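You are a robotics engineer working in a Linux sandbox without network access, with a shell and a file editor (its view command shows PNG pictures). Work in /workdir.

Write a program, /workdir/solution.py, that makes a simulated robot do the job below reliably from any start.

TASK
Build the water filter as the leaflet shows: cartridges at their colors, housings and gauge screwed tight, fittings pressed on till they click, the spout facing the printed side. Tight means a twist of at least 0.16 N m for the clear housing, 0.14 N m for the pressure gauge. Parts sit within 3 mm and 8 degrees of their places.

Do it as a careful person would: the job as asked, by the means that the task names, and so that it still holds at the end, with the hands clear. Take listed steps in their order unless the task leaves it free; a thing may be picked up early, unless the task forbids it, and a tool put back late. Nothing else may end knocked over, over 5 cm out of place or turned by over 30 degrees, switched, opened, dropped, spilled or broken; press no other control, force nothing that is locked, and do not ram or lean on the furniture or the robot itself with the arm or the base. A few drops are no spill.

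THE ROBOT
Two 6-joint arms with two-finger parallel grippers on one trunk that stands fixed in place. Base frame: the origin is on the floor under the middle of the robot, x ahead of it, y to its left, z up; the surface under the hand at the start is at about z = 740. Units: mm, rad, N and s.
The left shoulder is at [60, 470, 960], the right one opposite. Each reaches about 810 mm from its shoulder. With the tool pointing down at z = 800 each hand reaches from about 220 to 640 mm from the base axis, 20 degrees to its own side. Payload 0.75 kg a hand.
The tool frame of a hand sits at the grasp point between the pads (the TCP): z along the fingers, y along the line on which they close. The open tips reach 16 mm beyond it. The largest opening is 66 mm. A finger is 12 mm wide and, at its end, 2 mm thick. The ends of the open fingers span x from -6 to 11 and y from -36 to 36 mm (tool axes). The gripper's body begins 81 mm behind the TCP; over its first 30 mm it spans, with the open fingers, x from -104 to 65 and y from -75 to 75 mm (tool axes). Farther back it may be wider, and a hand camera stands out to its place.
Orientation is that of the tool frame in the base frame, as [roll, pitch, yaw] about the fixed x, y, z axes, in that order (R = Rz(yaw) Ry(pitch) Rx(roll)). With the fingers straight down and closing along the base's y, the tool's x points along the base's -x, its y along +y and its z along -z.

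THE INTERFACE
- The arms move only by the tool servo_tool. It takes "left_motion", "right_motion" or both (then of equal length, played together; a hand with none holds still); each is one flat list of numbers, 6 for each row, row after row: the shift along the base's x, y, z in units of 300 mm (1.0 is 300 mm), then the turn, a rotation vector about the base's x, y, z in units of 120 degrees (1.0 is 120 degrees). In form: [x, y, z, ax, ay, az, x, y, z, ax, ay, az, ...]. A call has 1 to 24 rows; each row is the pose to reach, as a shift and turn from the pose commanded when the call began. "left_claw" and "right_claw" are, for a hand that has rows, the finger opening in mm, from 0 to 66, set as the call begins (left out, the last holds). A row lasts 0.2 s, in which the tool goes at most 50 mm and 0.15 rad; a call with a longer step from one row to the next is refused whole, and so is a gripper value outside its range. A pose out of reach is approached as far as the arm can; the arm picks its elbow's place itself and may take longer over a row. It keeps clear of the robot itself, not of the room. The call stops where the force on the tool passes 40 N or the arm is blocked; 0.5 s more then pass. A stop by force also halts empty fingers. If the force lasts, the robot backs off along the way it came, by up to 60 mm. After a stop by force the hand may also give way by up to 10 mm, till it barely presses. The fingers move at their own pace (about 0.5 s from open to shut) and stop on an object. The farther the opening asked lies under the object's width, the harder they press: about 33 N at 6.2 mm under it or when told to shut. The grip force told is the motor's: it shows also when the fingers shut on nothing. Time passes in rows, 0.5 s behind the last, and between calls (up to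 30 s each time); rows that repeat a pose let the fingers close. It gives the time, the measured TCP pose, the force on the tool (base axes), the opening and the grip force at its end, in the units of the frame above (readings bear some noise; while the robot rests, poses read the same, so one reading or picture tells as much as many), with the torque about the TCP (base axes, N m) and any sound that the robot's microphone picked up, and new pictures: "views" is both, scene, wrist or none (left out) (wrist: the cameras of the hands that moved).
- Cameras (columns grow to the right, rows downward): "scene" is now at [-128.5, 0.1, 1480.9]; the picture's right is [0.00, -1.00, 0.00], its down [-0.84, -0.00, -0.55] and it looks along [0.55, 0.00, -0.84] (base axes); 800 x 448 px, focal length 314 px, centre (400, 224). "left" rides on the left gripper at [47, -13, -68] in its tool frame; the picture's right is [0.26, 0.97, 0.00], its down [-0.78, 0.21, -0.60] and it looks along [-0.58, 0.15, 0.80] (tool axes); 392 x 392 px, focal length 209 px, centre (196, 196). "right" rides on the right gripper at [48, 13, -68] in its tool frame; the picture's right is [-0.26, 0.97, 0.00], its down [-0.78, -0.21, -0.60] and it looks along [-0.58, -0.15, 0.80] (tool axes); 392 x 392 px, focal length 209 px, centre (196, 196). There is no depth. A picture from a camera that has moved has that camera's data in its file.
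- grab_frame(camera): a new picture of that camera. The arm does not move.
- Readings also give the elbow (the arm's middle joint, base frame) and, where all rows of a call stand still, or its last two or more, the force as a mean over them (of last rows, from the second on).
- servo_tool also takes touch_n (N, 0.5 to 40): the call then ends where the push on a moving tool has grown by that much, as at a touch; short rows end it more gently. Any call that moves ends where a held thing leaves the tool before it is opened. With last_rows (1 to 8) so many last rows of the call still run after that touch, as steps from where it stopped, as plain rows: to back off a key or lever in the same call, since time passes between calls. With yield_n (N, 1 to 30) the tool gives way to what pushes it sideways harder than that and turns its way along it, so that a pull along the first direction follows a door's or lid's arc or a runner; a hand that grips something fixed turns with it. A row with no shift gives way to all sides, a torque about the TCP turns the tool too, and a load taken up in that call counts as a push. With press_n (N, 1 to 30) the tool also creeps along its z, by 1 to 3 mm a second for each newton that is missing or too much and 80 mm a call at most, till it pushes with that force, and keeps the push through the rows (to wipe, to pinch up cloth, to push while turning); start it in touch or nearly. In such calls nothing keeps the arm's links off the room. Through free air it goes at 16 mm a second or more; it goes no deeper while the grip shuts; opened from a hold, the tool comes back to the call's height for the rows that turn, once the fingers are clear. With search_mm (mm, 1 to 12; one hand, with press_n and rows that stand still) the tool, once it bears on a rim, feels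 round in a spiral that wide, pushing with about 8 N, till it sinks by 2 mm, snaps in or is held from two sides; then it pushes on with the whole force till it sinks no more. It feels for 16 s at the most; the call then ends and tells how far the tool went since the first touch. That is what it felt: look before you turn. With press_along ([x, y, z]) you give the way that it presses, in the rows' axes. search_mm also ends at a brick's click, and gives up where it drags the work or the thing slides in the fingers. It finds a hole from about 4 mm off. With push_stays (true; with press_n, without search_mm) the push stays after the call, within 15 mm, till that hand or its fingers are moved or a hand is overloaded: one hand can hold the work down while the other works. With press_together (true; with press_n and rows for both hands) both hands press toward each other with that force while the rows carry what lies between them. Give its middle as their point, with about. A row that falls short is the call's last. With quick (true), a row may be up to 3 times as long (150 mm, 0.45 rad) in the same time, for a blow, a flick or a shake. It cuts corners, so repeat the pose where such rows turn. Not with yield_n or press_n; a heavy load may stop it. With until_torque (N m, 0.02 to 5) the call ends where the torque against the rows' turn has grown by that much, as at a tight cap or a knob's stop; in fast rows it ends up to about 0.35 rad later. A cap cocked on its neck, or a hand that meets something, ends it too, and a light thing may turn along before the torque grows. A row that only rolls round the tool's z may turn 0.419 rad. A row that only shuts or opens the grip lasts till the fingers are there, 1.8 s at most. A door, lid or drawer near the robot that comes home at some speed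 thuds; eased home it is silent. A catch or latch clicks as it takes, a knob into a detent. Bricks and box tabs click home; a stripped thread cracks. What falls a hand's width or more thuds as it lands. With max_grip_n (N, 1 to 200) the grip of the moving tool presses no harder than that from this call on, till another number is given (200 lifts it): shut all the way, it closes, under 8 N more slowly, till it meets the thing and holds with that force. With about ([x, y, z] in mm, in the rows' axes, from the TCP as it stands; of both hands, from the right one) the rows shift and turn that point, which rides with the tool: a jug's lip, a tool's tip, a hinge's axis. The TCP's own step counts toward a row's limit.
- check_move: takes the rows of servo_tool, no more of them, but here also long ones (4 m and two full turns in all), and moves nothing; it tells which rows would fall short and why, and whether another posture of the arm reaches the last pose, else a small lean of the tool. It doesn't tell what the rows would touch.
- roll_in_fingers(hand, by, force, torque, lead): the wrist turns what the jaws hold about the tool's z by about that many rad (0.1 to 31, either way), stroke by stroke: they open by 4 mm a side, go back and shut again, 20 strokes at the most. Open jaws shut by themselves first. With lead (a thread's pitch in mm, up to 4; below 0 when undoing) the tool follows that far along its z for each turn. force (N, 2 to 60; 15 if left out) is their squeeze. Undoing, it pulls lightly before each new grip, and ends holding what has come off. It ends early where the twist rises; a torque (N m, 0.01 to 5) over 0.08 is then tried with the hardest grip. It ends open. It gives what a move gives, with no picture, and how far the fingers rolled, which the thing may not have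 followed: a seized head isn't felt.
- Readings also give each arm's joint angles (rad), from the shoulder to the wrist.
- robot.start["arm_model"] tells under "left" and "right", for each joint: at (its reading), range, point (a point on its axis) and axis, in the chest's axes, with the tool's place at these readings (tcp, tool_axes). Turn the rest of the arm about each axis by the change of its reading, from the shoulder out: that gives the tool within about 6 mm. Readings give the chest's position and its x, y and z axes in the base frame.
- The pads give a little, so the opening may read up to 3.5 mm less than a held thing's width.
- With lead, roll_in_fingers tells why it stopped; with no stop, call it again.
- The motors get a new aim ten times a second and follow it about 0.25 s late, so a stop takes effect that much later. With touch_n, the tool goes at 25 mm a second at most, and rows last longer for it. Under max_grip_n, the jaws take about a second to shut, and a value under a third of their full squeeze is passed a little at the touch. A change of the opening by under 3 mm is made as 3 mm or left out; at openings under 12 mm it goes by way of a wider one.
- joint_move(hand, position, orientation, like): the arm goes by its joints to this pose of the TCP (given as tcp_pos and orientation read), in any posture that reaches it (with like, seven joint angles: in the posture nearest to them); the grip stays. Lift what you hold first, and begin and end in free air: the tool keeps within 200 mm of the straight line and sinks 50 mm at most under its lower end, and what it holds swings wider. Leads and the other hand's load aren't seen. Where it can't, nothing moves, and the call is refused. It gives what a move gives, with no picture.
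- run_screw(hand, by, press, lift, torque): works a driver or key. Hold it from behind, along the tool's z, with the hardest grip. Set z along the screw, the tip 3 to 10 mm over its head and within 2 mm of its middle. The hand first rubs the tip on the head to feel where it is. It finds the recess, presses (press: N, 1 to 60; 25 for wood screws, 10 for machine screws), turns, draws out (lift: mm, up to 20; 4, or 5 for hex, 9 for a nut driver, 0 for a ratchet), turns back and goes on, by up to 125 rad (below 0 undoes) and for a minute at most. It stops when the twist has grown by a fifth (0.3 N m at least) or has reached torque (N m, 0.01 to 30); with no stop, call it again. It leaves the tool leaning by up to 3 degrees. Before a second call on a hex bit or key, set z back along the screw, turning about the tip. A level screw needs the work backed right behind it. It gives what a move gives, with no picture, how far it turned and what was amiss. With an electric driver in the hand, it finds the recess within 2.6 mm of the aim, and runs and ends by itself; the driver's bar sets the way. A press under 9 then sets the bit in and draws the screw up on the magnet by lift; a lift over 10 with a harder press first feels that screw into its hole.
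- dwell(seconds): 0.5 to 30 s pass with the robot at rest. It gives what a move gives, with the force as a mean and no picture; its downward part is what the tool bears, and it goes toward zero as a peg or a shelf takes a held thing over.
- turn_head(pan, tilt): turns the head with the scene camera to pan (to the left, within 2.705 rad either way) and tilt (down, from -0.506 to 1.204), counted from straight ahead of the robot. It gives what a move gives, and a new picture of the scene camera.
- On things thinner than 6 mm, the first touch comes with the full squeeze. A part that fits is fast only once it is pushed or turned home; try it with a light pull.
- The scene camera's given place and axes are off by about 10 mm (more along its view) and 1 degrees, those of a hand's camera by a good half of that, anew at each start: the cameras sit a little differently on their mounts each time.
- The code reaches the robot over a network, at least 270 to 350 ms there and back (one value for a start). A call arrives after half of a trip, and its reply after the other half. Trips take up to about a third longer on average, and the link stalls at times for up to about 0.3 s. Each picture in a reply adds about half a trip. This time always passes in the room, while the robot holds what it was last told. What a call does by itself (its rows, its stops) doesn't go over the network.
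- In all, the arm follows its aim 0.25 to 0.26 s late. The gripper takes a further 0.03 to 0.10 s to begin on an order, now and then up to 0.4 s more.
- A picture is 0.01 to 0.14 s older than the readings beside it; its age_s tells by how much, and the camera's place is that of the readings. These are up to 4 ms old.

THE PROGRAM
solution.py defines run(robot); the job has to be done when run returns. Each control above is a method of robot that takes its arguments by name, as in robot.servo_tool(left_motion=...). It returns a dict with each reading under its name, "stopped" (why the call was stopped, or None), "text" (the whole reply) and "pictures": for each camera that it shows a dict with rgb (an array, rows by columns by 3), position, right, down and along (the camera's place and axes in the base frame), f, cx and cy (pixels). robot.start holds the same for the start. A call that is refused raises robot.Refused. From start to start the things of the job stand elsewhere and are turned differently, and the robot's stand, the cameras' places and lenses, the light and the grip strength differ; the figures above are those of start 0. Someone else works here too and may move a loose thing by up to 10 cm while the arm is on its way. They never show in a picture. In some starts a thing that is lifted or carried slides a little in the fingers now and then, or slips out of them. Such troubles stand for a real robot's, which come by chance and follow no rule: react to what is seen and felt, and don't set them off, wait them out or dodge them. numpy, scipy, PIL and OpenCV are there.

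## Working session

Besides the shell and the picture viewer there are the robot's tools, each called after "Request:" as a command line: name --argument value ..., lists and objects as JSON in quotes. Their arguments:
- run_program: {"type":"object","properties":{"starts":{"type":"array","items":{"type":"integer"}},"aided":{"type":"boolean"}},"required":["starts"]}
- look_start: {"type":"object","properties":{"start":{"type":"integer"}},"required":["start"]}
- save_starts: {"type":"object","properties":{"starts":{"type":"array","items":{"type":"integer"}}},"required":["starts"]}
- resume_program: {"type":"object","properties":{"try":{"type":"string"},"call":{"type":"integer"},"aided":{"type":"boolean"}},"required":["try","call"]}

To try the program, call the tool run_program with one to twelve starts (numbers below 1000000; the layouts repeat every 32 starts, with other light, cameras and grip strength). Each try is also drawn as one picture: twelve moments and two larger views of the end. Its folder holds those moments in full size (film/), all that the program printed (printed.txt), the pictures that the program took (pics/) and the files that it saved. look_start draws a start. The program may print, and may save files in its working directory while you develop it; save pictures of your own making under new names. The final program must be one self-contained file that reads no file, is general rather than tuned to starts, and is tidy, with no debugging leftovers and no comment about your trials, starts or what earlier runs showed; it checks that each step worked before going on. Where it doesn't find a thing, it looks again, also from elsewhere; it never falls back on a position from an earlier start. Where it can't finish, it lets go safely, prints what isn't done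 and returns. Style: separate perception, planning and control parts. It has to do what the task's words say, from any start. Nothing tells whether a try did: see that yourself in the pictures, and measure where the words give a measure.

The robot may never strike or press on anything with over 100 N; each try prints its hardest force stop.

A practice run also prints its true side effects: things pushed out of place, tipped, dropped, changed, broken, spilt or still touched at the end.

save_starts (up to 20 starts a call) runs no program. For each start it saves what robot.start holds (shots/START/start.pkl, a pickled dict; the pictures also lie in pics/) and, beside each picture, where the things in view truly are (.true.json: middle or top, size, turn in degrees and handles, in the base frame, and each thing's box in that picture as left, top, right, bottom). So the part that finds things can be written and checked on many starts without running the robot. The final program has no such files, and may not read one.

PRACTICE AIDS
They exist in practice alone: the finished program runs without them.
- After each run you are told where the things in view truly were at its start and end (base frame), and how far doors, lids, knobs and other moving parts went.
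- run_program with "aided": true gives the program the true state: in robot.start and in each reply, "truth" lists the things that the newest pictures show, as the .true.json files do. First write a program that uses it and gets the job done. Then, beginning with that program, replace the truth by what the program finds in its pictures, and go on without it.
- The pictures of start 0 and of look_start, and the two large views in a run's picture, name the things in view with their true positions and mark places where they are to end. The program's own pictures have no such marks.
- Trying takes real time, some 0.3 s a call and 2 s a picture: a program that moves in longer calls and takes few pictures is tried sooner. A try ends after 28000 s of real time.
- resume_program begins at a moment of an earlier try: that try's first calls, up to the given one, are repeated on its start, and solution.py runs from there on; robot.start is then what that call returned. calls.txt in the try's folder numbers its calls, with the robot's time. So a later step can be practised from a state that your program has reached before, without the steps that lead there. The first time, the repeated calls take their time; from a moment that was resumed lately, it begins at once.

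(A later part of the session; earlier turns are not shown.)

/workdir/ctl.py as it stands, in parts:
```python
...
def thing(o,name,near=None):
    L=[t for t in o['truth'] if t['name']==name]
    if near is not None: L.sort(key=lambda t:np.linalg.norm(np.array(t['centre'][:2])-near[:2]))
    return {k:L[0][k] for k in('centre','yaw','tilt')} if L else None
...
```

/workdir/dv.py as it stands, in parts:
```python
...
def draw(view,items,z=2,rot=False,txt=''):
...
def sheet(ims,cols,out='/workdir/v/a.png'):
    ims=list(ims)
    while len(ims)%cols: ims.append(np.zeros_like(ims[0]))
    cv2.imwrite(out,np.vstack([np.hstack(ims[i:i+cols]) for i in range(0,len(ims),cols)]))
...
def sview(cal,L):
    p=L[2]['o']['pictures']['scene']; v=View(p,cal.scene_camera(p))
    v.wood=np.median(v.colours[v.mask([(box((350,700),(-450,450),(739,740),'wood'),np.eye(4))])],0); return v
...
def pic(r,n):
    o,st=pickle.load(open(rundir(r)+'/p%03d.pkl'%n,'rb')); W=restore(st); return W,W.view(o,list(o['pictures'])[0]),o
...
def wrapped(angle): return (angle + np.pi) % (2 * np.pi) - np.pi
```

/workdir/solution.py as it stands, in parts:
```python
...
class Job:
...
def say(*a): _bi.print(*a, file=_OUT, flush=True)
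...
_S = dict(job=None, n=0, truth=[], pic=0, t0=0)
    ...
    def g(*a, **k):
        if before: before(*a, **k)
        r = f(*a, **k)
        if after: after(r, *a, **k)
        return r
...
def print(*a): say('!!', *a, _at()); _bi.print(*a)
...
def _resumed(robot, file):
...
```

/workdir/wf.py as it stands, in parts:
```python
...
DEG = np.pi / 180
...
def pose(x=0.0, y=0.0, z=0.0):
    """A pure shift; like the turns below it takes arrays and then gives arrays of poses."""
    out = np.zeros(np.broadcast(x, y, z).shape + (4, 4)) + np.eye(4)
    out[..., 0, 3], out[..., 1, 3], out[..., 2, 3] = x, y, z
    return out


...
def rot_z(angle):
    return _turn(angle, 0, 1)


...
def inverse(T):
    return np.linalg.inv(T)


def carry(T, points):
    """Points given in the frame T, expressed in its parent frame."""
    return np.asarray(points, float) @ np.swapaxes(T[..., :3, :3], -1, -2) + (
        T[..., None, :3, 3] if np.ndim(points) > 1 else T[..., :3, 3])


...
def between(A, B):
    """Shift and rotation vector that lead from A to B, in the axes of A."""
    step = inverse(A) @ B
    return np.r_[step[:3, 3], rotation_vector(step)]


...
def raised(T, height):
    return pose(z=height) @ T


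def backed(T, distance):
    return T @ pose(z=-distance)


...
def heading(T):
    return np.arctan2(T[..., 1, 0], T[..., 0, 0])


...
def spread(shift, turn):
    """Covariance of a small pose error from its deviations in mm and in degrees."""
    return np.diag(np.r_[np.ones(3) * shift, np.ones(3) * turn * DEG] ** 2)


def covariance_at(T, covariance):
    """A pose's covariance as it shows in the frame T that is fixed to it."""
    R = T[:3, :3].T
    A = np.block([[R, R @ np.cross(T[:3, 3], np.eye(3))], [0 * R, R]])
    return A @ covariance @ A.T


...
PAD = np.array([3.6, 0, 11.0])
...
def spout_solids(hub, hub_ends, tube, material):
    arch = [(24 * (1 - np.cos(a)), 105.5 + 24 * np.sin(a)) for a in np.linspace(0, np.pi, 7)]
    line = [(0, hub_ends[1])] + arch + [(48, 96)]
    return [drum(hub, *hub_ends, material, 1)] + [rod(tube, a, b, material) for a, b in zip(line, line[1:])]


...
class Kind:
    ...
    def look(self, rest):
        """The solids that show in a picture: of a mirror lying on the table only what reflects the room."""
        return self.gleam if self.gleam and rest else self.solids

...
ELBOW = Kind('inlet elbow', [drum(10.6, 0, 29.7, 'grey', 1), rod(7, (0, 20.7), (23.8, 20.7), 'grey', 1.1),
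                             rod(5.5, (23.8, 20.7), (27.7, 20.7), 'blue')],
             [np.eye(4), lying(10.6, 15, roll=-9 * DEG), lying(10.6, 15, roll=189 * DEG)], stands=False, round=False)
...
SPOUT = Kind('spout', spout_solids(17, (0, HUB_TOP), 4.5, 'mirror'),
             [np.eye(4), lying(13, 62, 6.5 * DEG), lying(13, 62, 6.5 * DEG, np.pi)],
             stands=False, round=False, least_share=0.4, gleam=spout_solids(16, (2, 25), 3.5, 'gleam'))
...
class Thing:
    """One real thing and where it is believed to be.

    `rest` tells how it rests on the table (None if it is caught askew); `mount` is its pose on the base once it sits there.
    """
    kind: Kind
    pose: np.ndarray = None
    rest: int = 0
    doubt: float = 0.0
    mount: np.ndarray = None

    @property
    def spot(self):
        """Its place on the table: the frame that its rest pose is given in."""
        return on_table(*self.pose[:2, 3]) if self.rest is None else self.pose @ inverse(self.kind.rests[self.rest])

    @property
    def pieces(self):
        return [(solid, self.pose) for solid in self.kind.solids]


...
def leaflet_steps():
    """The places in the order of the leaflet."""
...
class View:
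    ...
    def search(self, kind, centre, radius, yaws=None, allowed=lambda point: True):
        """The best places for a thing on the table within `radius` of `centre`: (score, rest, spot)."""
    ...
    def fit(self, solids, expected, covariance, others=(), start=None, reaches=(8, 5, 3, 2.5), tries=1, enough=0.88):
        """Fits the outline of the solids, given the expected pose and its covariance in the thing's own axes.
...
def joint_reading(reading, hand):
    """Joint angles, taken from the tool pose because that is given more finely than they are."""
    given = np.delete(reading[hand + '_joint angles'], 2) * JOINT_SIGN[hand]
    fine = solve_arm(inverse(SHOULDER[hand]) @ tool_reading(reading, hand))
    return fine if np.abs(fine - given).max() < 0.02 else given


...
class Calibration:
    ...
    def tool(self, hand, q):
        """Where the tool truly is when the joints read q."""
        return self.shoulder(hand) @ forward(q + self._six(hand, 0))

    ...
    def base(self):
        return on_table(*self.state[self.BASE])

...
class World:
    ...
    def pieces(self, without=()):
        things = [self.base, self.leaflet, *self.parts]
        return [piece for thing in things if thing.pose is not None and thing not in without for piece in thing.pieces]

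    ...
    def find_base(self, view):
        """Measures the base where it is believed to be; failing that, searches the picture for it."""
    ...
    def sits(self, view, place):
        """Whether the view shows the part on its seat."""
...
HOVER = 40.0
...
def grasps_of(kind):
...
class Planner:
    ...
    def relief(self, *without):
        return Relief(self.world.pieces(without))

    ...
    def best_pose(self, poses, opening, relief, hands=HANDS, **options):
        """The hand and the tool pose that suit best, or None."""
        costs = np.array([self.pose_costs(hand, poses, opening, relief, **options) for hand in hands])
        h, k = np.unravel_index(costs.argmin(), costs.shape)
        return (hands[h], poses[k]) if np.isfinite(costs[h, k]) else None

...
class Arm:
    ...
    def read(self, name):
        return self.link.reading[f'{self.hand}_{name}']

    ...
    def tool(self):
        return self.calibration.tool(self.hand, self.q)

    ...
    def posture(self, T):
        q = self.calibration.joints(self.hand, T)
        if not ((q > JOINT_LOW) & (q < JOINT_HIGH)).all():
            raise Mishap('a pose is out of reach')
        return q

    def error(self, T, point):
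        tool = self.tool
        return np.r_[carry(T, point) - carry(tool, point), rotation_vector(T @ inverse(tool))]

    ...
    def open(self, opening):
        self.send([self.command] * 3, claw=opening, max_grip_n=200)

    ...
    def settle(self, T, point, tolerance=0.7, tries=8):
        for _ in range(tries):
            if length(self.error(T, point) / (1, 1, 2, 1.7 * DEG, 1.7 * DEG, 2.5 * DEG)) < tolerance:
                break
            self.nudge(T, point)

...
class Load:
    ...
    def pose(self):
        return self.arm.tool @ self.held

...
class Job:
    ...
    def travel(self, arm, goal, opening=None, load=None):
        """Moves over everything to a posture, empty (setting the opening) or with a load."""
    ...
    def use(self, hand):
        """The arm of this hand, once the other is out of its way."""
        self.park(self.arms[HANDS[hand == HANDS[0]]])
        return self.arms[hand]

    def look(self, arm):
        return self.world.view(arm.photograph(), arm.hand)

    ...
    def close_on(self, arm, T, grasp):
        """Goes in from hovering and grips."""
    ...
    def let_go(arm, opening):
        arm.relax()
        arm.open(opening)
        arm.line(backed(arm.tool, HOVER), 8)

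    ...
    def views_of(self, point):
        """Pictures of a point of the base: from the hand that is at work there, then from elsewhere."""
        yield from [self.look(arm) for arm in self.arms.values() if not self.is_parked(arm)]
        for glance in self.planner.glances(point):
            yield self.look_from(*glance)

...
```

```bash
cd /workdir && tail -42 runs/035_start27/t.txt | cut -c1-220; tail -12 runs/035_start27/calls.txt | cut -c1-200; ls runs/035_start27/s16*; cat build.py
```

```text
STEP spout    [1584 p183 3964s]
    base p184 share 0.98 n96 moved [-0.1  0.1  0. ] est-true [-2.9  0.9] -0.4
    refine p185 spout r2 ok share 0.61 n102 [ 415.6 -396.4] rest 1 est-true [-10.   13.1   0.4] tilt 96/96
  pick spout right cost 9.7 grasp 29 w 34 lean 3>3 to [ 425.7 -135.7] rest 1 [1589 p185 3980s]
    refine p186 spout r5 ok share 0.61 n106 [ 415.6 -396.7] rest 1 est-true [-10.   12.7   0.4] tilt 96/96
    glide left 0.2 [ 0.1  0.6 -0.2 -0.   0.1 -0.1] F 0.9 [1598 p186 3989s]
    gripped w 33.4 err [-0.9  0.3 -0.   0.1  0.3 -0. ] q [ 17.  31. 106.  -3.  44. -28.] [1599 p186 3991s]
    held p187 spout share 0.61 n125 [ 0.4 -2.2  1.3  0.3 -1.   0.1] est-true [17.4  2.  -1.5] tilt 96/97
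    glide left -0.1 [ 0.3  0.8  0.1  0.3 -0.4 -0.1] F -0.7 [1607 p187 4009s]
STEP spout    [1610 p187 4012s]
    base p188 share 0.98 n96 moved [-0.  0.  0.] est-true [-2.9  0.9] -0.4
    refine p189 spout r5 ok share 0.69 n192 [414.6 -76.7] rest 1 est-true [17.7  1.1  0.4] tilt 96/96
  pick spout left cost 7.1 grasp 79 w 34 lean 42>55 to [522.3 429.8] rest None [1617 p189 4028s]
    refine p190 spout r5 ok share 0.68 n206 [414.7 -76.7] rest 1 est-true [17.9  1.1  0.4] tilt 96/96
    glide left 0.0 [-1.2  0.1 -0.  -0.1  0.   0.1] F -2.0 [1624 p190 4036s]
    gripped w 33.4 err [-1.8  0.1  0.3 -0.1 -0.2  0.1] q [ -52.   64.   51.  -37.   33. -125.] [1628 p190 4039s]
    base p191 share 0.88 n198 moved [ 0.2 -0.  -0.1] est-true [-2.9  1.1] -0.4
    held p191 spout share 0.89 n217 [-0.2 -0.5  0.6 -0.   1.5  0.7] est-true [-17.5   0.1   0.1] tilt 2/1
    enter left -1.1 [ 0.3  0.8  5.1  0.6 -0.2 -0.2] F 1.8 q [ 16.  47.  87. -57.  75. 136.] [1655 p191 4096s]
    glide left 0.2 [ 0.1  0.5 -0.2 -0.1 -0.   0.3] F 1.6 [1657 p191 4106s]
    base p192 share 0.81 n149 moved [-0.5  0.8  0.1] est-true [-3.7  0.5] -0.3
    held p192 spout share 0.91 n224 [ 0.1 -0.1  0.1  0.  -0.  -0. ] est-true [-16.9   0.6   0.1] tilt 0/0
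      heard snap
    press True dz -1.1 F 9.5 ft [7.9, 7.1, 11.9] [1659 p192 4121s]
STEP spout part   [1662 p192 4131s]
    base p193 share 0.90 n185 moved [-0.2 -0.7  0. ] est-true [-3.   0.3] -0.3
    measure p193 spout ok share 0.74 n225 [ 0.2  0.2  0.2  0.9  0.  -6.3] est-true [-17.6   1.2   0.2] tilt 0/1
    sits False [1663 p193 4132s]
    base p194 share 0.98 n175 moved [ 0.6 -0.2 -0.1] est-true [-2.8  0.9] -0.4
    measure p194 spout ok share 0.76 n96 [-0.1 -0.1 -0.2  0.2  0.2 -7. ] est-true [-17.6   1.4  -0.3] tilt 0/0
    sits False [1665 p194 4136s]
!! Mishap: the spout does not sit well [1665 p194 4136s]
STEP spout part  fixed [1671 p194 4144s]
    base p195 share 1.00 n160 moved [ 0.  -0.2  0. ] est-true [-2.7  0.9] -0.4
    measure p195 spout ok share 0.85 n111 [ 0.  -0.2 -0.4 -0.2 -0.2 -7.2] est-true [-17.9   1.9  -0.5] tilt 0/0
    sits False [1673 p195 4148s]
!! Mishap: the spout does not sit well [1673 p195 4148s]
STEP spout part  fixed [1678 p195 4155s]
    base p196 share 1.00 n247 moved [ 0.6 -0.   0. ] est-true [-2.7  1.5] -0.3
    measure p196 spout ok share 0.68 n69 [-0.1  0.2 -0.1  0.9 -0.1 -5.6] est-true [-18.    1.1  -0.2] tilt 0/1
    sits True [1680 p196 4159s]
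!! The filter is built. [1685 p196 4164s]
1674 3051.2 s servo_tool
1675 3052.8 s servo_tool
1676 3054.4 s servo_tool
1677 3060.0 s servo_tool
1678 3061.2 s joint_move
1679 3065.1 s servo_tool
1680 3066.2 s servo_tool
1681 3067.8 s servo_tool
1682 3069.4 s servo_tool
1683 3071.1 s servo_tool
1684 3074.6 s servo_tool
1685 3075.8 s joint_move
runs/035_start27/s1610.pkl
runs/035_start27/s1662.pkl
runs/035_start27/s1671.pkl
runs/035_start27/s1678.pkl
import glob,sys
src=''.join(open(f).read() for f in sorted(glob.glob('/workdir/src/*.py')))
open('/workdir/wf.py','w').write(src)
if 'final' in sys.argv: open('/workdir/solution.py','w').write(src)
if 'dbg' in sys.argv: open('/workdir/solution.py','w').write(src+open('/workdir/dbg.txt').read()+''.join(open(f).read() for f in sys.argv[2:]))
```

```bash
cd /workdir && cat > x_sp.py <<'E'

def MAKE(robot):
    return _resumed(robot, '035_start27/s1671.pkl')
def SETUP(job):
    def go():
        world = job.world; place = job.places[-1]; thing = place.part
        def tell(tag):
            for view in job.views_of(carry(world.base.pose @ place.seat, (0, 0, 60))):
                world.find_base(view); world.sits(view, place)
                say(tag, [(t['name'], t['centre'], t['yaw']) for t in _S['truth'] if 'spout' in t['name'] or 'base' in t['name']])
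        tell('before')
        grasps = [g for g in grasps_of(SPOUT) if g.final]
        found = job.planner.best_pose(thing.pose @ np.array([g.tool for g in grasps]), 56, job.planner.relief(thing))
        arm, T = job.use(found[0]), found[1]
        job.travel(arm, arm.posture(raised(backed(T, HOVER), 4)), 56)
        job.close_on(arm, T, grasps[0])
        held = inverse(arm.tool) @ thing.pose
        P = thing.pose.copy()
        for a in (2, 4, 6, 8, 10):
            goal = P @ rot_z(a * DEG) @ inverse(held)
            arm.settle(goal, held[:3, 3], 0.7, 3)
            job.look(arm)
            say(a, arm.error(goal, held[:3, 3]) / np.repeat((1, DEG), 3), arm.read('ft_force'), np.array(arm.read('wrist_torque')) * 100, [(t['name'], t['centre'], t['yaw']) for t in _S['truth'] if 'spout' in t['name'] or 'base' in t['name']])
        job.let_go(arm, 56)
        tell('after')
    job.run = go
E
python3 build.py dbg x_sp.py
```

```text
(no output)
```

Request:
resume_program --try "035_start27" --call 1671 --aided true

```text
start 27: the program ran to its end; ended at 3103 s after 35 calls; force stops 1, the hardest at 40 N; side effects: none; picture: runs/036_start27/film.png
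truly, at the start (base frame, mm): filter base middle [587.0, 48.0, 775.0], turned 100.0 degrees; rubber seal middle [376.0, 177.0, 744.0], turned 31.0 degrees; white cartridge middle [640.0, 387.0, 785.0], turned 84.0 degrees; blue centering cap middle [383.0, 99.0, 748.0], turned 70.0 degrees; rubber seal middle [385.0, 267.0, 744.0], turned -160.0 degrees; black cartridge middle [729.0, 476.0, 785.0], turned 162.0 degrees; blue centering cap middle [558.0, 291.0, 748.0], turned -111.0 degrees; rubber seal middle [572.0, 523.0, 744.0], turned -92.0 degrees; orange cartridge middle [665.0, 296.0, 785.0], turned -41.0 degrees; blue centering cap middle [455.0, 404.0, 748.0], turned -68.0 degrees; inlet elbow middle [327.0, 11.0, 749.0], turned 23.0 degrees; red port cap middle [451.0, -40.0, 749.0], turned -117.0 degrees; green flow knob middle [393.0, 0.0, 751.0], turned 25.0 degrees; pressure gauge middle [368.0, -257.0, 756.0], turned 30.0 degrees; clear housing middle [541.0, -192.0, 805.0], turned -104.0 degrees; clear housing middle [687.0, -281.0, 768.0], turned 56.0 degrees
truly, at the end (base frame, mm): filter base middle [487.0, 303.0, 775.0], turned 93.0 degrees; white cartridge middle [463.0, 214.0, 834.0], turned 56.0 degrees; black cartridge middle [459.0, 302.0, 834.0], turned -180.0 degrees; orange cartridge middle [455.0, 389.0, 834.0], turned 157.0 degrees; inlet elbow middle [537.0, 172.0, 781.0], turned 90.0 degrees; red port cap middle [531.0, 305.0, 776.0], turned -68.0 degrees; green flow knob middle [528.0, 367.0, 777.0], turned 72.0 degrees; pressure gauge middle [534.0, 243.0, 782.0], turned 79.0 degrees; clear housing middle [463.0, 214.0, 832.0], turned -56.0 degrees; clear housing middle [455.0, 390.0, 832.0], turned -63.0 degrees; clear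 housing middle [459.0, 302.0, 832.0], turned -33.0 degrees; chrome spout middle [543.0, 427.0, 833.0], turned 85.0 degrees
```

```bash
cd /workdir; cut -c1-260 runs/036_start27/t.txt
```

```text
    base p1 share 0.99 n162 moved [ 0.  -0.1  0. ] est-true [-2.8  0.9] -0.4
    measure p1 spout ok share 0.83 n100 [ 0.  -0.2 -0.3 -0.3 -0.3 -6.9] notruth
    sits False [4 p1 4s]
before [('filter base', [487.0, 303.0, 775.0], 93.0)]
    glide left 0.2 [ 1.   0.2 -0.2  0.  -0.2  0.1] F 1.0 [8 p1 9s]
    gripped w 32.7 err [ 0.  -1.  -0.5  0.4  0.  -0.2] q [ 11.  52.  72. -39.  85. 134.] [11 p1 16s]
2 [ 0.   0.3 -0.   0.3  0.2  1. ] [20.0, 4.0, -4.1] [ -3.  28. -66.] [('filter base', [487.0, 303.0, 775.0], 92.0)]
4 [ 0.4  0.7 -0.2  0.4 -0.6  1.4] [14.4, 0.6, -4.5] [-20.   8. -65.] [('filter base', [487.0, 303.0, 775.0], 93.0)]
6 [ 0.2  0.8 -0.3 -0.2 -0.4  0.3] [16.3, 1.1, -4.0] [-14.  28. -66.] [('filter base', [487.0, 303.0, 775.0], 93.0)]
8 [-0.2  0.6 -0.3  0.2 -0.6  0. ] [16.5, -0.1, -3.4] [-33.  22. -64.] [('filter base', [487.0, 303.0, 775.0], 93.0)]
10 [-0.4  0.2 -0.3 -0.3 -0.3  0.8] [18.6, 0.1, -4.4] [-13.  17. -69.] [('filter base', [487.0, 303.0, 775.0], 93.0)]
    base p7 share 0.97 n252 moved [-0.1  0.4 -0. ] est-true [-3.2  0.8] -0.4
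    measure p7 spout ok share 0.72 n240 [ 0.2  0.   0.5  1.7 -0.2 -3.8] notruth
    sits True [32 p7 110s]
after [('filter base', [487.0, 303.0, 775.0], 93.0)]
    base p8 share 0.98 n151 moved [ 0.1 -0.2 -0. ] est-true [-3.   0.9] -0.5
    measure p8 spout ok share 0.74 n57 [-0.2  0.1 -0.8  0.5  0.2 -6.9] notruth
    sits False [35 p8 115s]
after [('filter base', [487.0, 303.0, 775.0], 93.0)]
```

```bash
cd /workdir && cat > t45.py <<'E'
from dv import *
ims=[]
for r,n in (('035_start27',191),('035_start27',192)):
    W,v,o=pic(r,n)
    t=[t for t in W.parts if t.kind is SPOUT][0]
    W.find_base(v)
    hand=list(o['pictures'])[0]
    pads=W.calibration.tool(hand,joint_reading(o,hand))@pose(*PAD)
    held=inverse(pads)@t.pose; others=W.pieces([t])+v.screens
    tru=[x for x in o['truth'] if 'spout' in x['name']]
    print(n,'truth',tru and tru[0]['yaw'],'believed',heading(t.pose)/DEG+90, 'base',heading(W.base.pose)/DEG)
    for a in (-12,-8,-4,0,4,8,12):
        cov=covariance_at(held,spread((0.8,0.3,0.8),(0.5,0.7,1)))+spread(0,(0,0,5))
        f=v.fit(SPOUT.solids,t.pose,cov,others,start=t.pose@rot_z(a*DEG))
        print('  ',a,'%.2f'%f.share,f.points,between(t.pose,f.pose)/np.repeat((1,DEG),3),np.sqrt(f.covariance[5,5])/DEG)
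        if a==0: ims.append(draw(v,[(SPOUT.solids,f.pose,others)],2,True))
sheet(ims,2)
E
python3 t45.py
```

```text
191 truth 87.0 believed 92.5105764411277 base 92.5817167967641
   -12 0.88 217 [ 0.01 -0.62  0.02 -0.08  1.48  1.03] 4.183100253194123
   -8 0.88 215 [ 0.   -0.6   0.02 -0.08  1.48 -0.14] 3.8138917766013973
   -4 0.88 216 [ 0.   -0.61  0.02 -0.08  1.48  0.19] 3.9302581617572594
   0 0.87 212 [ 0.   -0.6   0.02 -0.07  1.48 -0.27] 3.717430189919293
   4 0.89 217 [ 0.   -0.61  0.02 -0.08  1.48  0.13] 3.9013458330297848
   8 0.89 217 [ 0.   -0.61  0.02 -0.08  1.48  0.41] 4.10432693494941
   12 0.89 217 [ 0.   -0.61  0.02 -0.08  1.48  0.13] 3.8709009789557483
192 truth 86.0 believed 92.27695037421742 base 92.65277017951202
   -12 0.91 222 [ 0.04 -0.12 -0.02  0.04 -0.03  0.81] 4.036687644615837
   -8 0.91 223 [ 0.05 -0.12 -0.02  0.04 -0.04  0.7 ] 4.033314860585016
   -4 0.91 223 [ 0.05 -0.13 -0.02  0.04 -0.03  0.78] 4.033196000609489
   0 0.91 223 [ 0.05 -0.13 -0.02  0.04 -0.04  0.69] 4.028687629324634
   4 0.91 222 [ 0.05 -0.13 -0.02  0.04 -0.04  0.81] 4.027662986600567
   8 0.91 223 [ 0.05 -0.12 -0.03  0.05 -0.04  0.57] 4.046839038505367
   12 0.91 223 [ 0.05 -0.13 -0.02  0.04 -0.04  0.74] 4.030105985109678
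```

View /workdir/v/a.png

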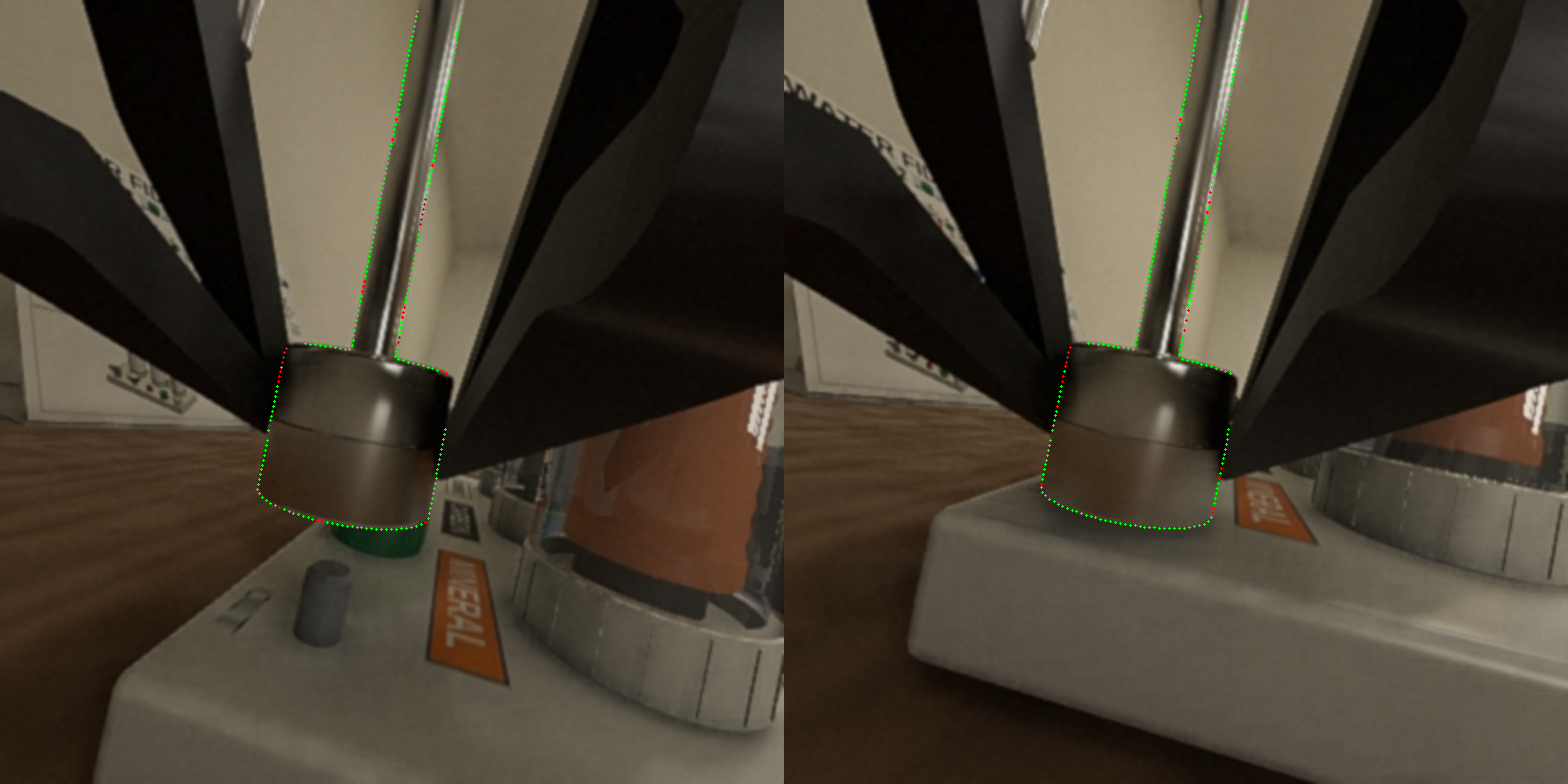

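```bash
cd /workdir && cat > t46.py <<'E'
from dv import *
for hub,tube,top in ((17,4.5,28),(17,4,28),(16.7,4.5,28),(16.7,4,25)):
    S=spout_solids(hub,(0,top),tube,'mirror'); V=np.vstack([s.vertices for s in S])
    # finer
    P=[]
    a=np.linspace(0,2*np.pi,180)
    for z in (0,top): P+=list(np.c_[hub*np.cos(a),hub*np.sin(a),0*a+z])
    line=[(24*(1-np.cos(t)),105.5+24*np.sin(t)) for t in np.linspace(0,np.pi,13)]+[(48,96)]
    def gap(n):
        return min((np.array(P)@n).min(), min(x*n[0]+z*n[2] for x,z in line)-tube)
    for com in ((3,0,30),(6,0,40),(12,0,60)):
        best=[]
        for pitch in np.arange(3,10,.1):
            for roll in np.arange(-12,12,.1):
                n=np.array([np.sin(roll*DEG)*np.cos(pitch*DEG),np.cos(roll*DEG)*np.cos(pitch*DEG),-np.sin(pitch*DEG)])
                best.append((np.dot(com,n)-gap(n),pitch,roll,np.dot((0,0,62),n)-gap(n)))
        print(hub,tube,top,com,np.round(min(best),2))
E
timeout 500 python3 t46.py; grep -H "spout" runs/03[0-5]_start*/t.txt | grep -E "measure|pick" | cut -c1-200
```

```text
17 4.5 28 (3, 0, 30) [16.36  3.   -9.8  15.2 ]
17 4.5 28 (6, 0, 40) [15.27  5.   -5.9  13.97]
17 4.5 28 (12, 0, 60) [12.85  5.9  -3.7  13.42]
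17 4 28 (3, 0, 30) [ 16.32   3.   -10.5   15.19]
17 4 28 (6, 0, 40) [15.2   5.   -6.6  13.97]
17 4 28 (12, 0, 60) [12.68  6.4  -3.1  13.1 ]
16.7 4.5 28 (3, 0, 30) [16.08  3.   -9.5  14.9 ]
16.7 4.5 28 (6, 0, 40) [15.02  4.9  -5.7  13.73]
16.7 4.5 28 (12, 0, 60) [12.66  5.9  -3.2  13.12]
16.7 4 25 (3, 0, 30) [15.89  3.7  -8.6  14.28]
16.7 4 25 (6, 0, 40) [14.7   5.8  -3.8  12.88]
16.7 4 25 (12, 0, 60) [12.28  6.3  -2.3  12.54]
runs/031_start0/t.txt:  pick spout right cost 9.4 grasp 93 w 34 lean 44>55 to [363.9 100.9] rest None [1674 p201 5172s]
runs/031_start0/t.txt:    measure p205 spout share 0.80 n196 [ 0.2 -0.   0.1  0.4  0.7 -0.3] est-true [16.6 -3.7  0. ] tilt 0/1
runs/031_start1/t.txt:  pick spout right cost 13.4 grasp 16 w 34 lean 23>23 to [539.3 -15.7] rest 1 [1525 p172 4632s]
runs/031_start1/t.txt:  pick spout left cost 8.2 grasp 65 w 34 lean 44>55 to [424.6 101.2] rest None [1557 p176 4691s]
runs/031_start1/t.txt:    measure p180 spout share 0.77 n226 [-0.   0.2  0.4  1.  -0.3  0.5] est-true [-18.    0.    0.4] tilt 0/1
runs/031_start16/t.txt:  pick spout right cost 27.4 grasp 79 w 34 lean 42>55 to [ 325. -480.] rest 0 [1342 p165 3769s]
runs/031_start16/t.txt:  pick spout right cost 6.5 grasp 55 w 34 lean 50>50 to [443.1  62.3] rest None [1367 p169 3822s]
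runs/035_start27/t.txt:  pick spout right cost 9.7 grasp 29 w 34 lean 3>3 to [ 425.7 -135.7] rest 1 [1589 p185 3980s]
runs/035_start27/t.txt:  pick spout left cost 7.1 grasp 79 w 34 lean 42>55 to [522.3 429.8] rest None [1617 p189 4028s]
runs/035_start27/t.txt:    measure p193 spout ok share 0.74 n225 [ 0.2  0.2  0.2  0.9  0.  -6.3] est-true [-17.6   1.2   0.2] tilt 0/1
runs/035_start27/t.txt:    measure p194 spout ok share 0.76 n96 [-0.1 -0.1 -0.2  0.2  0.2 -7. ] est-true [-17.6   1.4  -0.3] tilt 0/0
runs/035_start27/t.txt:    measure p195 spout ok share 0.85 n111 [ 0.  -0.2 -0.4 -0.2 -0.2 -7.2] est-true [-17.9   1.9  -0.5] tilt 0/0
runs/035_start27/t.txt:    measure p196 spout ok share 0.68 n69 [-0.1  0.2 -0.1  0.9 -0.1 -5.6] est-true [-18.    1.1  -0.2] tilt 0/1
runs/035_start9/t.txt:  pick spout right cost 13.7 grasp 82 w 34 lean 4>4 to [ 329.3 -104.3] rest 1 [1772 p237 4495s]
runs/035_start9/t.txt:  pick spout left cost 11.1 grasp 97 w 34 lean 23>23 to [459.2 486.7] rest 1 [1802 p241 4543s]
runs/035_start9/t.txt:  pick spout left cost 7.0 grasp 79 w 34 lean 42>55 to [442.9 237.4] rest None [1827 p245 4586s]
runs/035_start9/t.txt:    measure p249 spout ok share 0.77 n251 [ 0.4  0.1  0.4  1.1 -0.2 -0.6] est-true [-18.    1.5   0.4] tilt 0/1
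```

```bash
cd /workdir && cat > t47.py <<'E'
from dv import *
import re
ims=[]
L=[('035_start27',193,SPOUT),('035_start9',249,SPOUT),('031_start0',205,SPOUT),('031_start1',180,SPOUT)]
for f in sorted(glob.glob('runs/03[1-5]_start*/t.txt')):
    m=re.search(r'measure p(\d+) inlet elbow',open(f).read())
    if m: L.append((f.split('/')[1],int(m.group(1)),ELBOW))
for r,n,K in L:
    try: W,v,o=pic(r,n)
    except Exception as e: print(r,e); continue
    t=[t for t in W.parts if t.kind is K][0]
    W.find_base(v); P=[p for p in leaflet_steps() if p.kind is K][0]; P.fixed=True
    t.pose=W.base.pose@P.seat; others=W.pieces([t])+v.screens
    tru=[x for x in o['truth'] if K.name in x['name']]
    f=v.fit(K.solids,t.pose,spread((0.6,0.6,2),(2,2,6)),others,tries=4)
    print(r,n,K.name,'truth %.1f'%(wrapped(tru[0]['yaw']*DEG-heading(W.base.pose))/DEG) if tru else None,'%.2f'%f.share,f.points,between(t.pose,f.pose)/np.repeat((1,DEG),3),'sd %.2f'%(np.sqrt(f.covariance[5,5])/DEG))
    if len(ims)<8: ims.append(draw(v,[(K.solids,f.pose,others)],1.0,True))
sheet(ims,4)
E
python3 t47.py
```

```text
035_start27 193 spout truth -7.7 0.75 227 [ 0.21  0.23  0.22  0.85  0.03 -6.37] sd 0.48
035_start9 249 spout truth -2.9 0.77 251 [ 0.38  0.14  0.43  1.07 -0.17 -0.58] sd 0.58
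031_start0 205 spout truth 1.0 0.80 197 [ 0.15 -0.05  0.13  0.23  0.69 -0.77] sd 1.01
031_start1 180 spout truth -2.5 0.78 229 [-0.04  0.14  0.41  0.96 -0.31  0.72] sd 1.00
031_start0 53 inlet elbow truth 0.9 0.83 64 [ 0.31  0.2   0.34 -0.34 -0.41  1.37] sd 0.67
031_start1 42 inlet elbow truth -1.4 0.71 69 [ 0.28 -0.08  0.89  0.02 -0.08 -1.33] sd 0.61
031_start14 44 inlet elbow truth 0.8 0.80 66 [ 0.12  0.14  1.97 -0.25  0.51  0.99] sd 0.67
031_start15 38 inlet elbow truth 1.0 0.88 78 [-0.08 -0.12 -0.07 -0.41  0.35  1.59] sd 0.61
031_start16 42 inlet elbow truth 0.5 0.90 72 [ 0.01 -0.18  0.09 -0.55  0.46  0.75] sd 0.58
031_start2 42 inlet elbow truth 0.3 0.89 87 [-0.43  0.49 -0.45  0.24  0.52 -0.13] sd 0.48
031_start3 38 inlet elbow truth -1.9 0.90 71 [-0.29  0.09 -0.77 -0.16  0.54 -1.69] sd 0.76
032_start10 38 inlet elbow truth -2.0 0.89 79 [-0.13  0.22  0.05  0.27  0.82 -1.02] sd 0.48
032_start11 46 inlet elbow truth 0.5 0.89 75 [-0.23 -0.18  0.12 -0.89  0.82  0.33] sd 0.55
032_start12 42 inlet elbow truth 1.4 0.96 87 [-0.03 -0.28 -0.19 -0.84  0.33  1.75] sd 0.55
032_start14 40 inlet elbow truth -0.1 0.60 57 [ 0.16  0.19  2.54 -0.37 -0.34  0.91] sd 0.71
032_start4 42 inlet elbow truth 0.9 0.90 77 [-0.05 -0.31 -0.25 -0.69  0.15  1.65] sd 0.56
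032_start5 44 inlet elbow truth -2.1 0.94 45 [ 0.08 -0.16  0.57 -0.27 -0.63 -3.87] sd 1.47
032_start6 40 inlet elbow truth -1.6 0.81 81 [ 0.04  0.15  0.08  0.63  0.38 -1.23] sd 0.62
032_start7 45 inlet elbow truth 0.4 0.81 35 [ 0.24  0.07  0.46  0.06 -0.23  0.86] sd 1.72
032_start8 41 inlet elbow truth 2.3 0.66 51 [ 0.2   0.11  0.53 -0.25  0.31  0.73] sd 0.75
034_start14 1 inlet elbow truth 0.0 0.64 61 [ 0.2   0.21  2.37 -0.43 -0.42  0.88] sd 0.72
035_start10 36 inlet elbow truth -1.5 0.91 86 [-0.05  0.2   0.21  0.21  0.75 -0.99] sd 0.48
035_start17 38 inlet elbow truth 1.8 0.87 66 [ 0.16  0.28  0.24  0.14 -0.33  1.11] sd 0.64
035_start21 38 inlet elbow truth -0.1 0.91 72 [-0.3  -0.29 -0.71 -0.55  0.56  0.13] sd 0.64
035_start23 73 inlet elbow truth -1.1 0.73 61 [-0.1   0.05 -0.41 -0.21  0.66 -0.68] sd 0.63
035_start27 42 inlet elbow truth -2.8 0.85 71 [ 0.07  0.21  0.8   0.46 -0.25 -2.54] sd 0.66
035_start28 36 inlet elbow truth -1.6 0.82 68 [-0.18  0.28 -0.55  0.    0.68 -1.12] sd 0.64
035_start4 42 inlet elbow truth 0.7 0.87 76 [-0.03 -0.33 -0.2  -0.78  0.16  0.63] sd 0.61
035_start7 38 inlet elbow truth 0.6 0.77 72 [ 0.01 -0.11 -0.18 -0.07  0.2   0.62] sd 0.64
035_start9 95 inlet elbow truth -0.8 0.65 55 [ 0.14  0.18  0.41  0.24  0.08 -1.23] sd 0.74
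```

View /workdir/v/a.png

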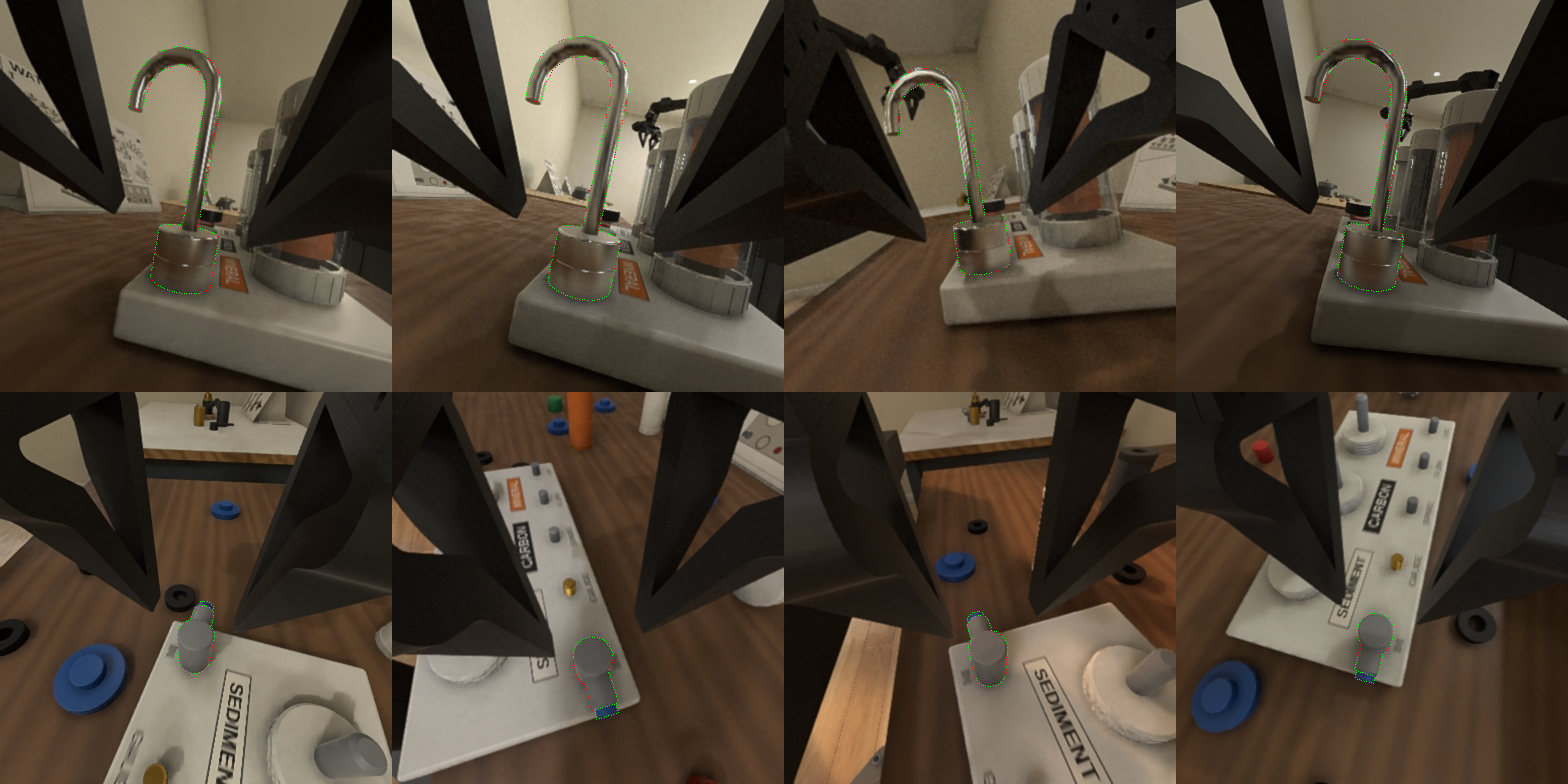

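```bash
cd /workdir && cat adj.py; cat t43.py | head -40
```

```text
from t2 import *
from scipy.optimize import least_squares
def sdist(v,solid,T,q):
    c=v.contour(solid,v.local(T))
    if c is None: return np.full(len(q),99.)
    p=c[1]; e=np.roll(p,-1,0)-p; L=length(e); k=L>1e-6; n=e[k,::-1]*(1,-1)/L[k,None]
    return (q@n.T-(p[k]*n).sum(1)).max(1)
def adjust(groups,model,p,rest=lambda p:np.eye(4),reaches=(8,5,3,2.5),free=None,prior=3.):
    "groups: list of [spot, [(view,others)]]"
    keys=free or list(p); p=dict(p); n=len(keys)
    for reach in reaches:
        S=model(p); M=[]
        for gi,(spot,V) in enumerate(groups):
            T=spot@rest(p)
            for v,oth in V:
                P,px,nn,st=v.outline(S,T,oth)
                if len(P)<6: continue
                d,c=v.edge_offsets(px,nn,st,reach); own=np.abs([sdist(v,s,T,px) for s in S]).argmin(0)
                for k in set(own): m=(own==k)&(c>.2); M.append((gi,v,k,(px+nn*d[:,None])[m]))
        def res(x,only=None):
            pp={**p,**{k:p[k]+x[i] for i,k in enumerate(keys)}}; S=model(pp); R=rest(pp)
            Ts=[g[0]@pose(*x[n+3*i:][:2])@rot_z(x[n+3*i+2]*DEG)@R for i,g in enumerate(groups)]
            return np.concatenate([sdist(v,S[k],Ts[gi],q) for gi,v,k,q in M]+[x/prior])
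        x=least_squares(res,np.zeros(n+3*len(groups)),loss='cauchy',f_scale=max(reach/4,.5),diff_step=None,max_nfev=4,x_scale=1).x
        for i,k in enumerate(keys): p[k]=round(p[k]+float(x[i]),2)
        for i,g in enumerate(groups): g[0]=g[0]@pose(*x[n+3*i:][:2])@rot_z(x[n+3*i+2]*DEG)
    r=res(x*0); print(p,'n',len(r),'in',(abs(r)<1).mean().round(2)); return p
def hand_views(s):
    cal=getcal(s); L=data(s); return cal,[hview(cal,l) for l in L[3:]]
if __name__=='__main__':
    def leaf(p): return [box((0,3),(-p['w'],p['w']),(0,p['h']),'white').moved(rot_y(p['t']*DEG))]
    G=[]
    for s,x,y,a in((0,685,110,-4),(1,730,135,-3),(9,765,10,9),(3,665,60,-7)):
        cal,V=hand_views(s); sv=sview(cal,data(s))
        f=sv.fit(leaf(dict(w=210,h=297,t=15)),on_table(x,y,-a*DEG*-1),spread((30,30,.1),(.01,6,6)),reaches=(12,8,5,3),tries=5); print(f.pose[:3,3],rotation_vector(f.pose)/DEG,f.share)
        G.append([on_table(*f.pose[:2,3],heading(f.pose)),[(sv,[])]+[(v,v.screens) for v in V[:6]+V[-11:]]])
    p=adjust(G,leaf,dict(w=210,h=297,t=15),reaches=(10,8,5,3))
    sheet([draw(v,[(leaf(p),G[1][0],o)],1,True) for v,o in G[1][1][1:9]],4)
from dv import *
import re
# free fit of the lying spout in close views
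out=[]
for d in sorted(glob.glob('runs/03[125]_start*')):
    r=os.path.basename(d)
    for l in open(d+'/t.txt'):
        m=re.match(r'    refine p(\d+) spout r(\d+) ok',l)
        if not m or int(m[2])>5: continue
        W,v,o=pic(r,int(m[1])); t=[t for t in W.parts if t.kind is SPOUT][0]
        if t.pose is None or not W.refine(v,t,5) or t.rest==0: continue
        dist=length(v.camera[:3,3]-t.pose[:3,3])
        if dist>260: continue
        res=[]
        for roll in (-9,-6,-3,0,3,6,9):
            rest=SPOUT.rests[t.rest]@rot_z(roll*DEG)
            f=v.fit([s.moved(rest) for s in SPOUT.gleam],t.spot,spread((5,5,.3),(.1,.1,12)),W.pieces([t])+v.screens,tries=2)
            res.append(f.points)
        tip=carry(SPOUT.rests[t.rest]@rot_z(6*DEG),(48,0,96))[2]
        print(r,m[1],'rest',t.rest,'d %.0f'%dist,res,'tip z at +6: %.1f'%tip)
```

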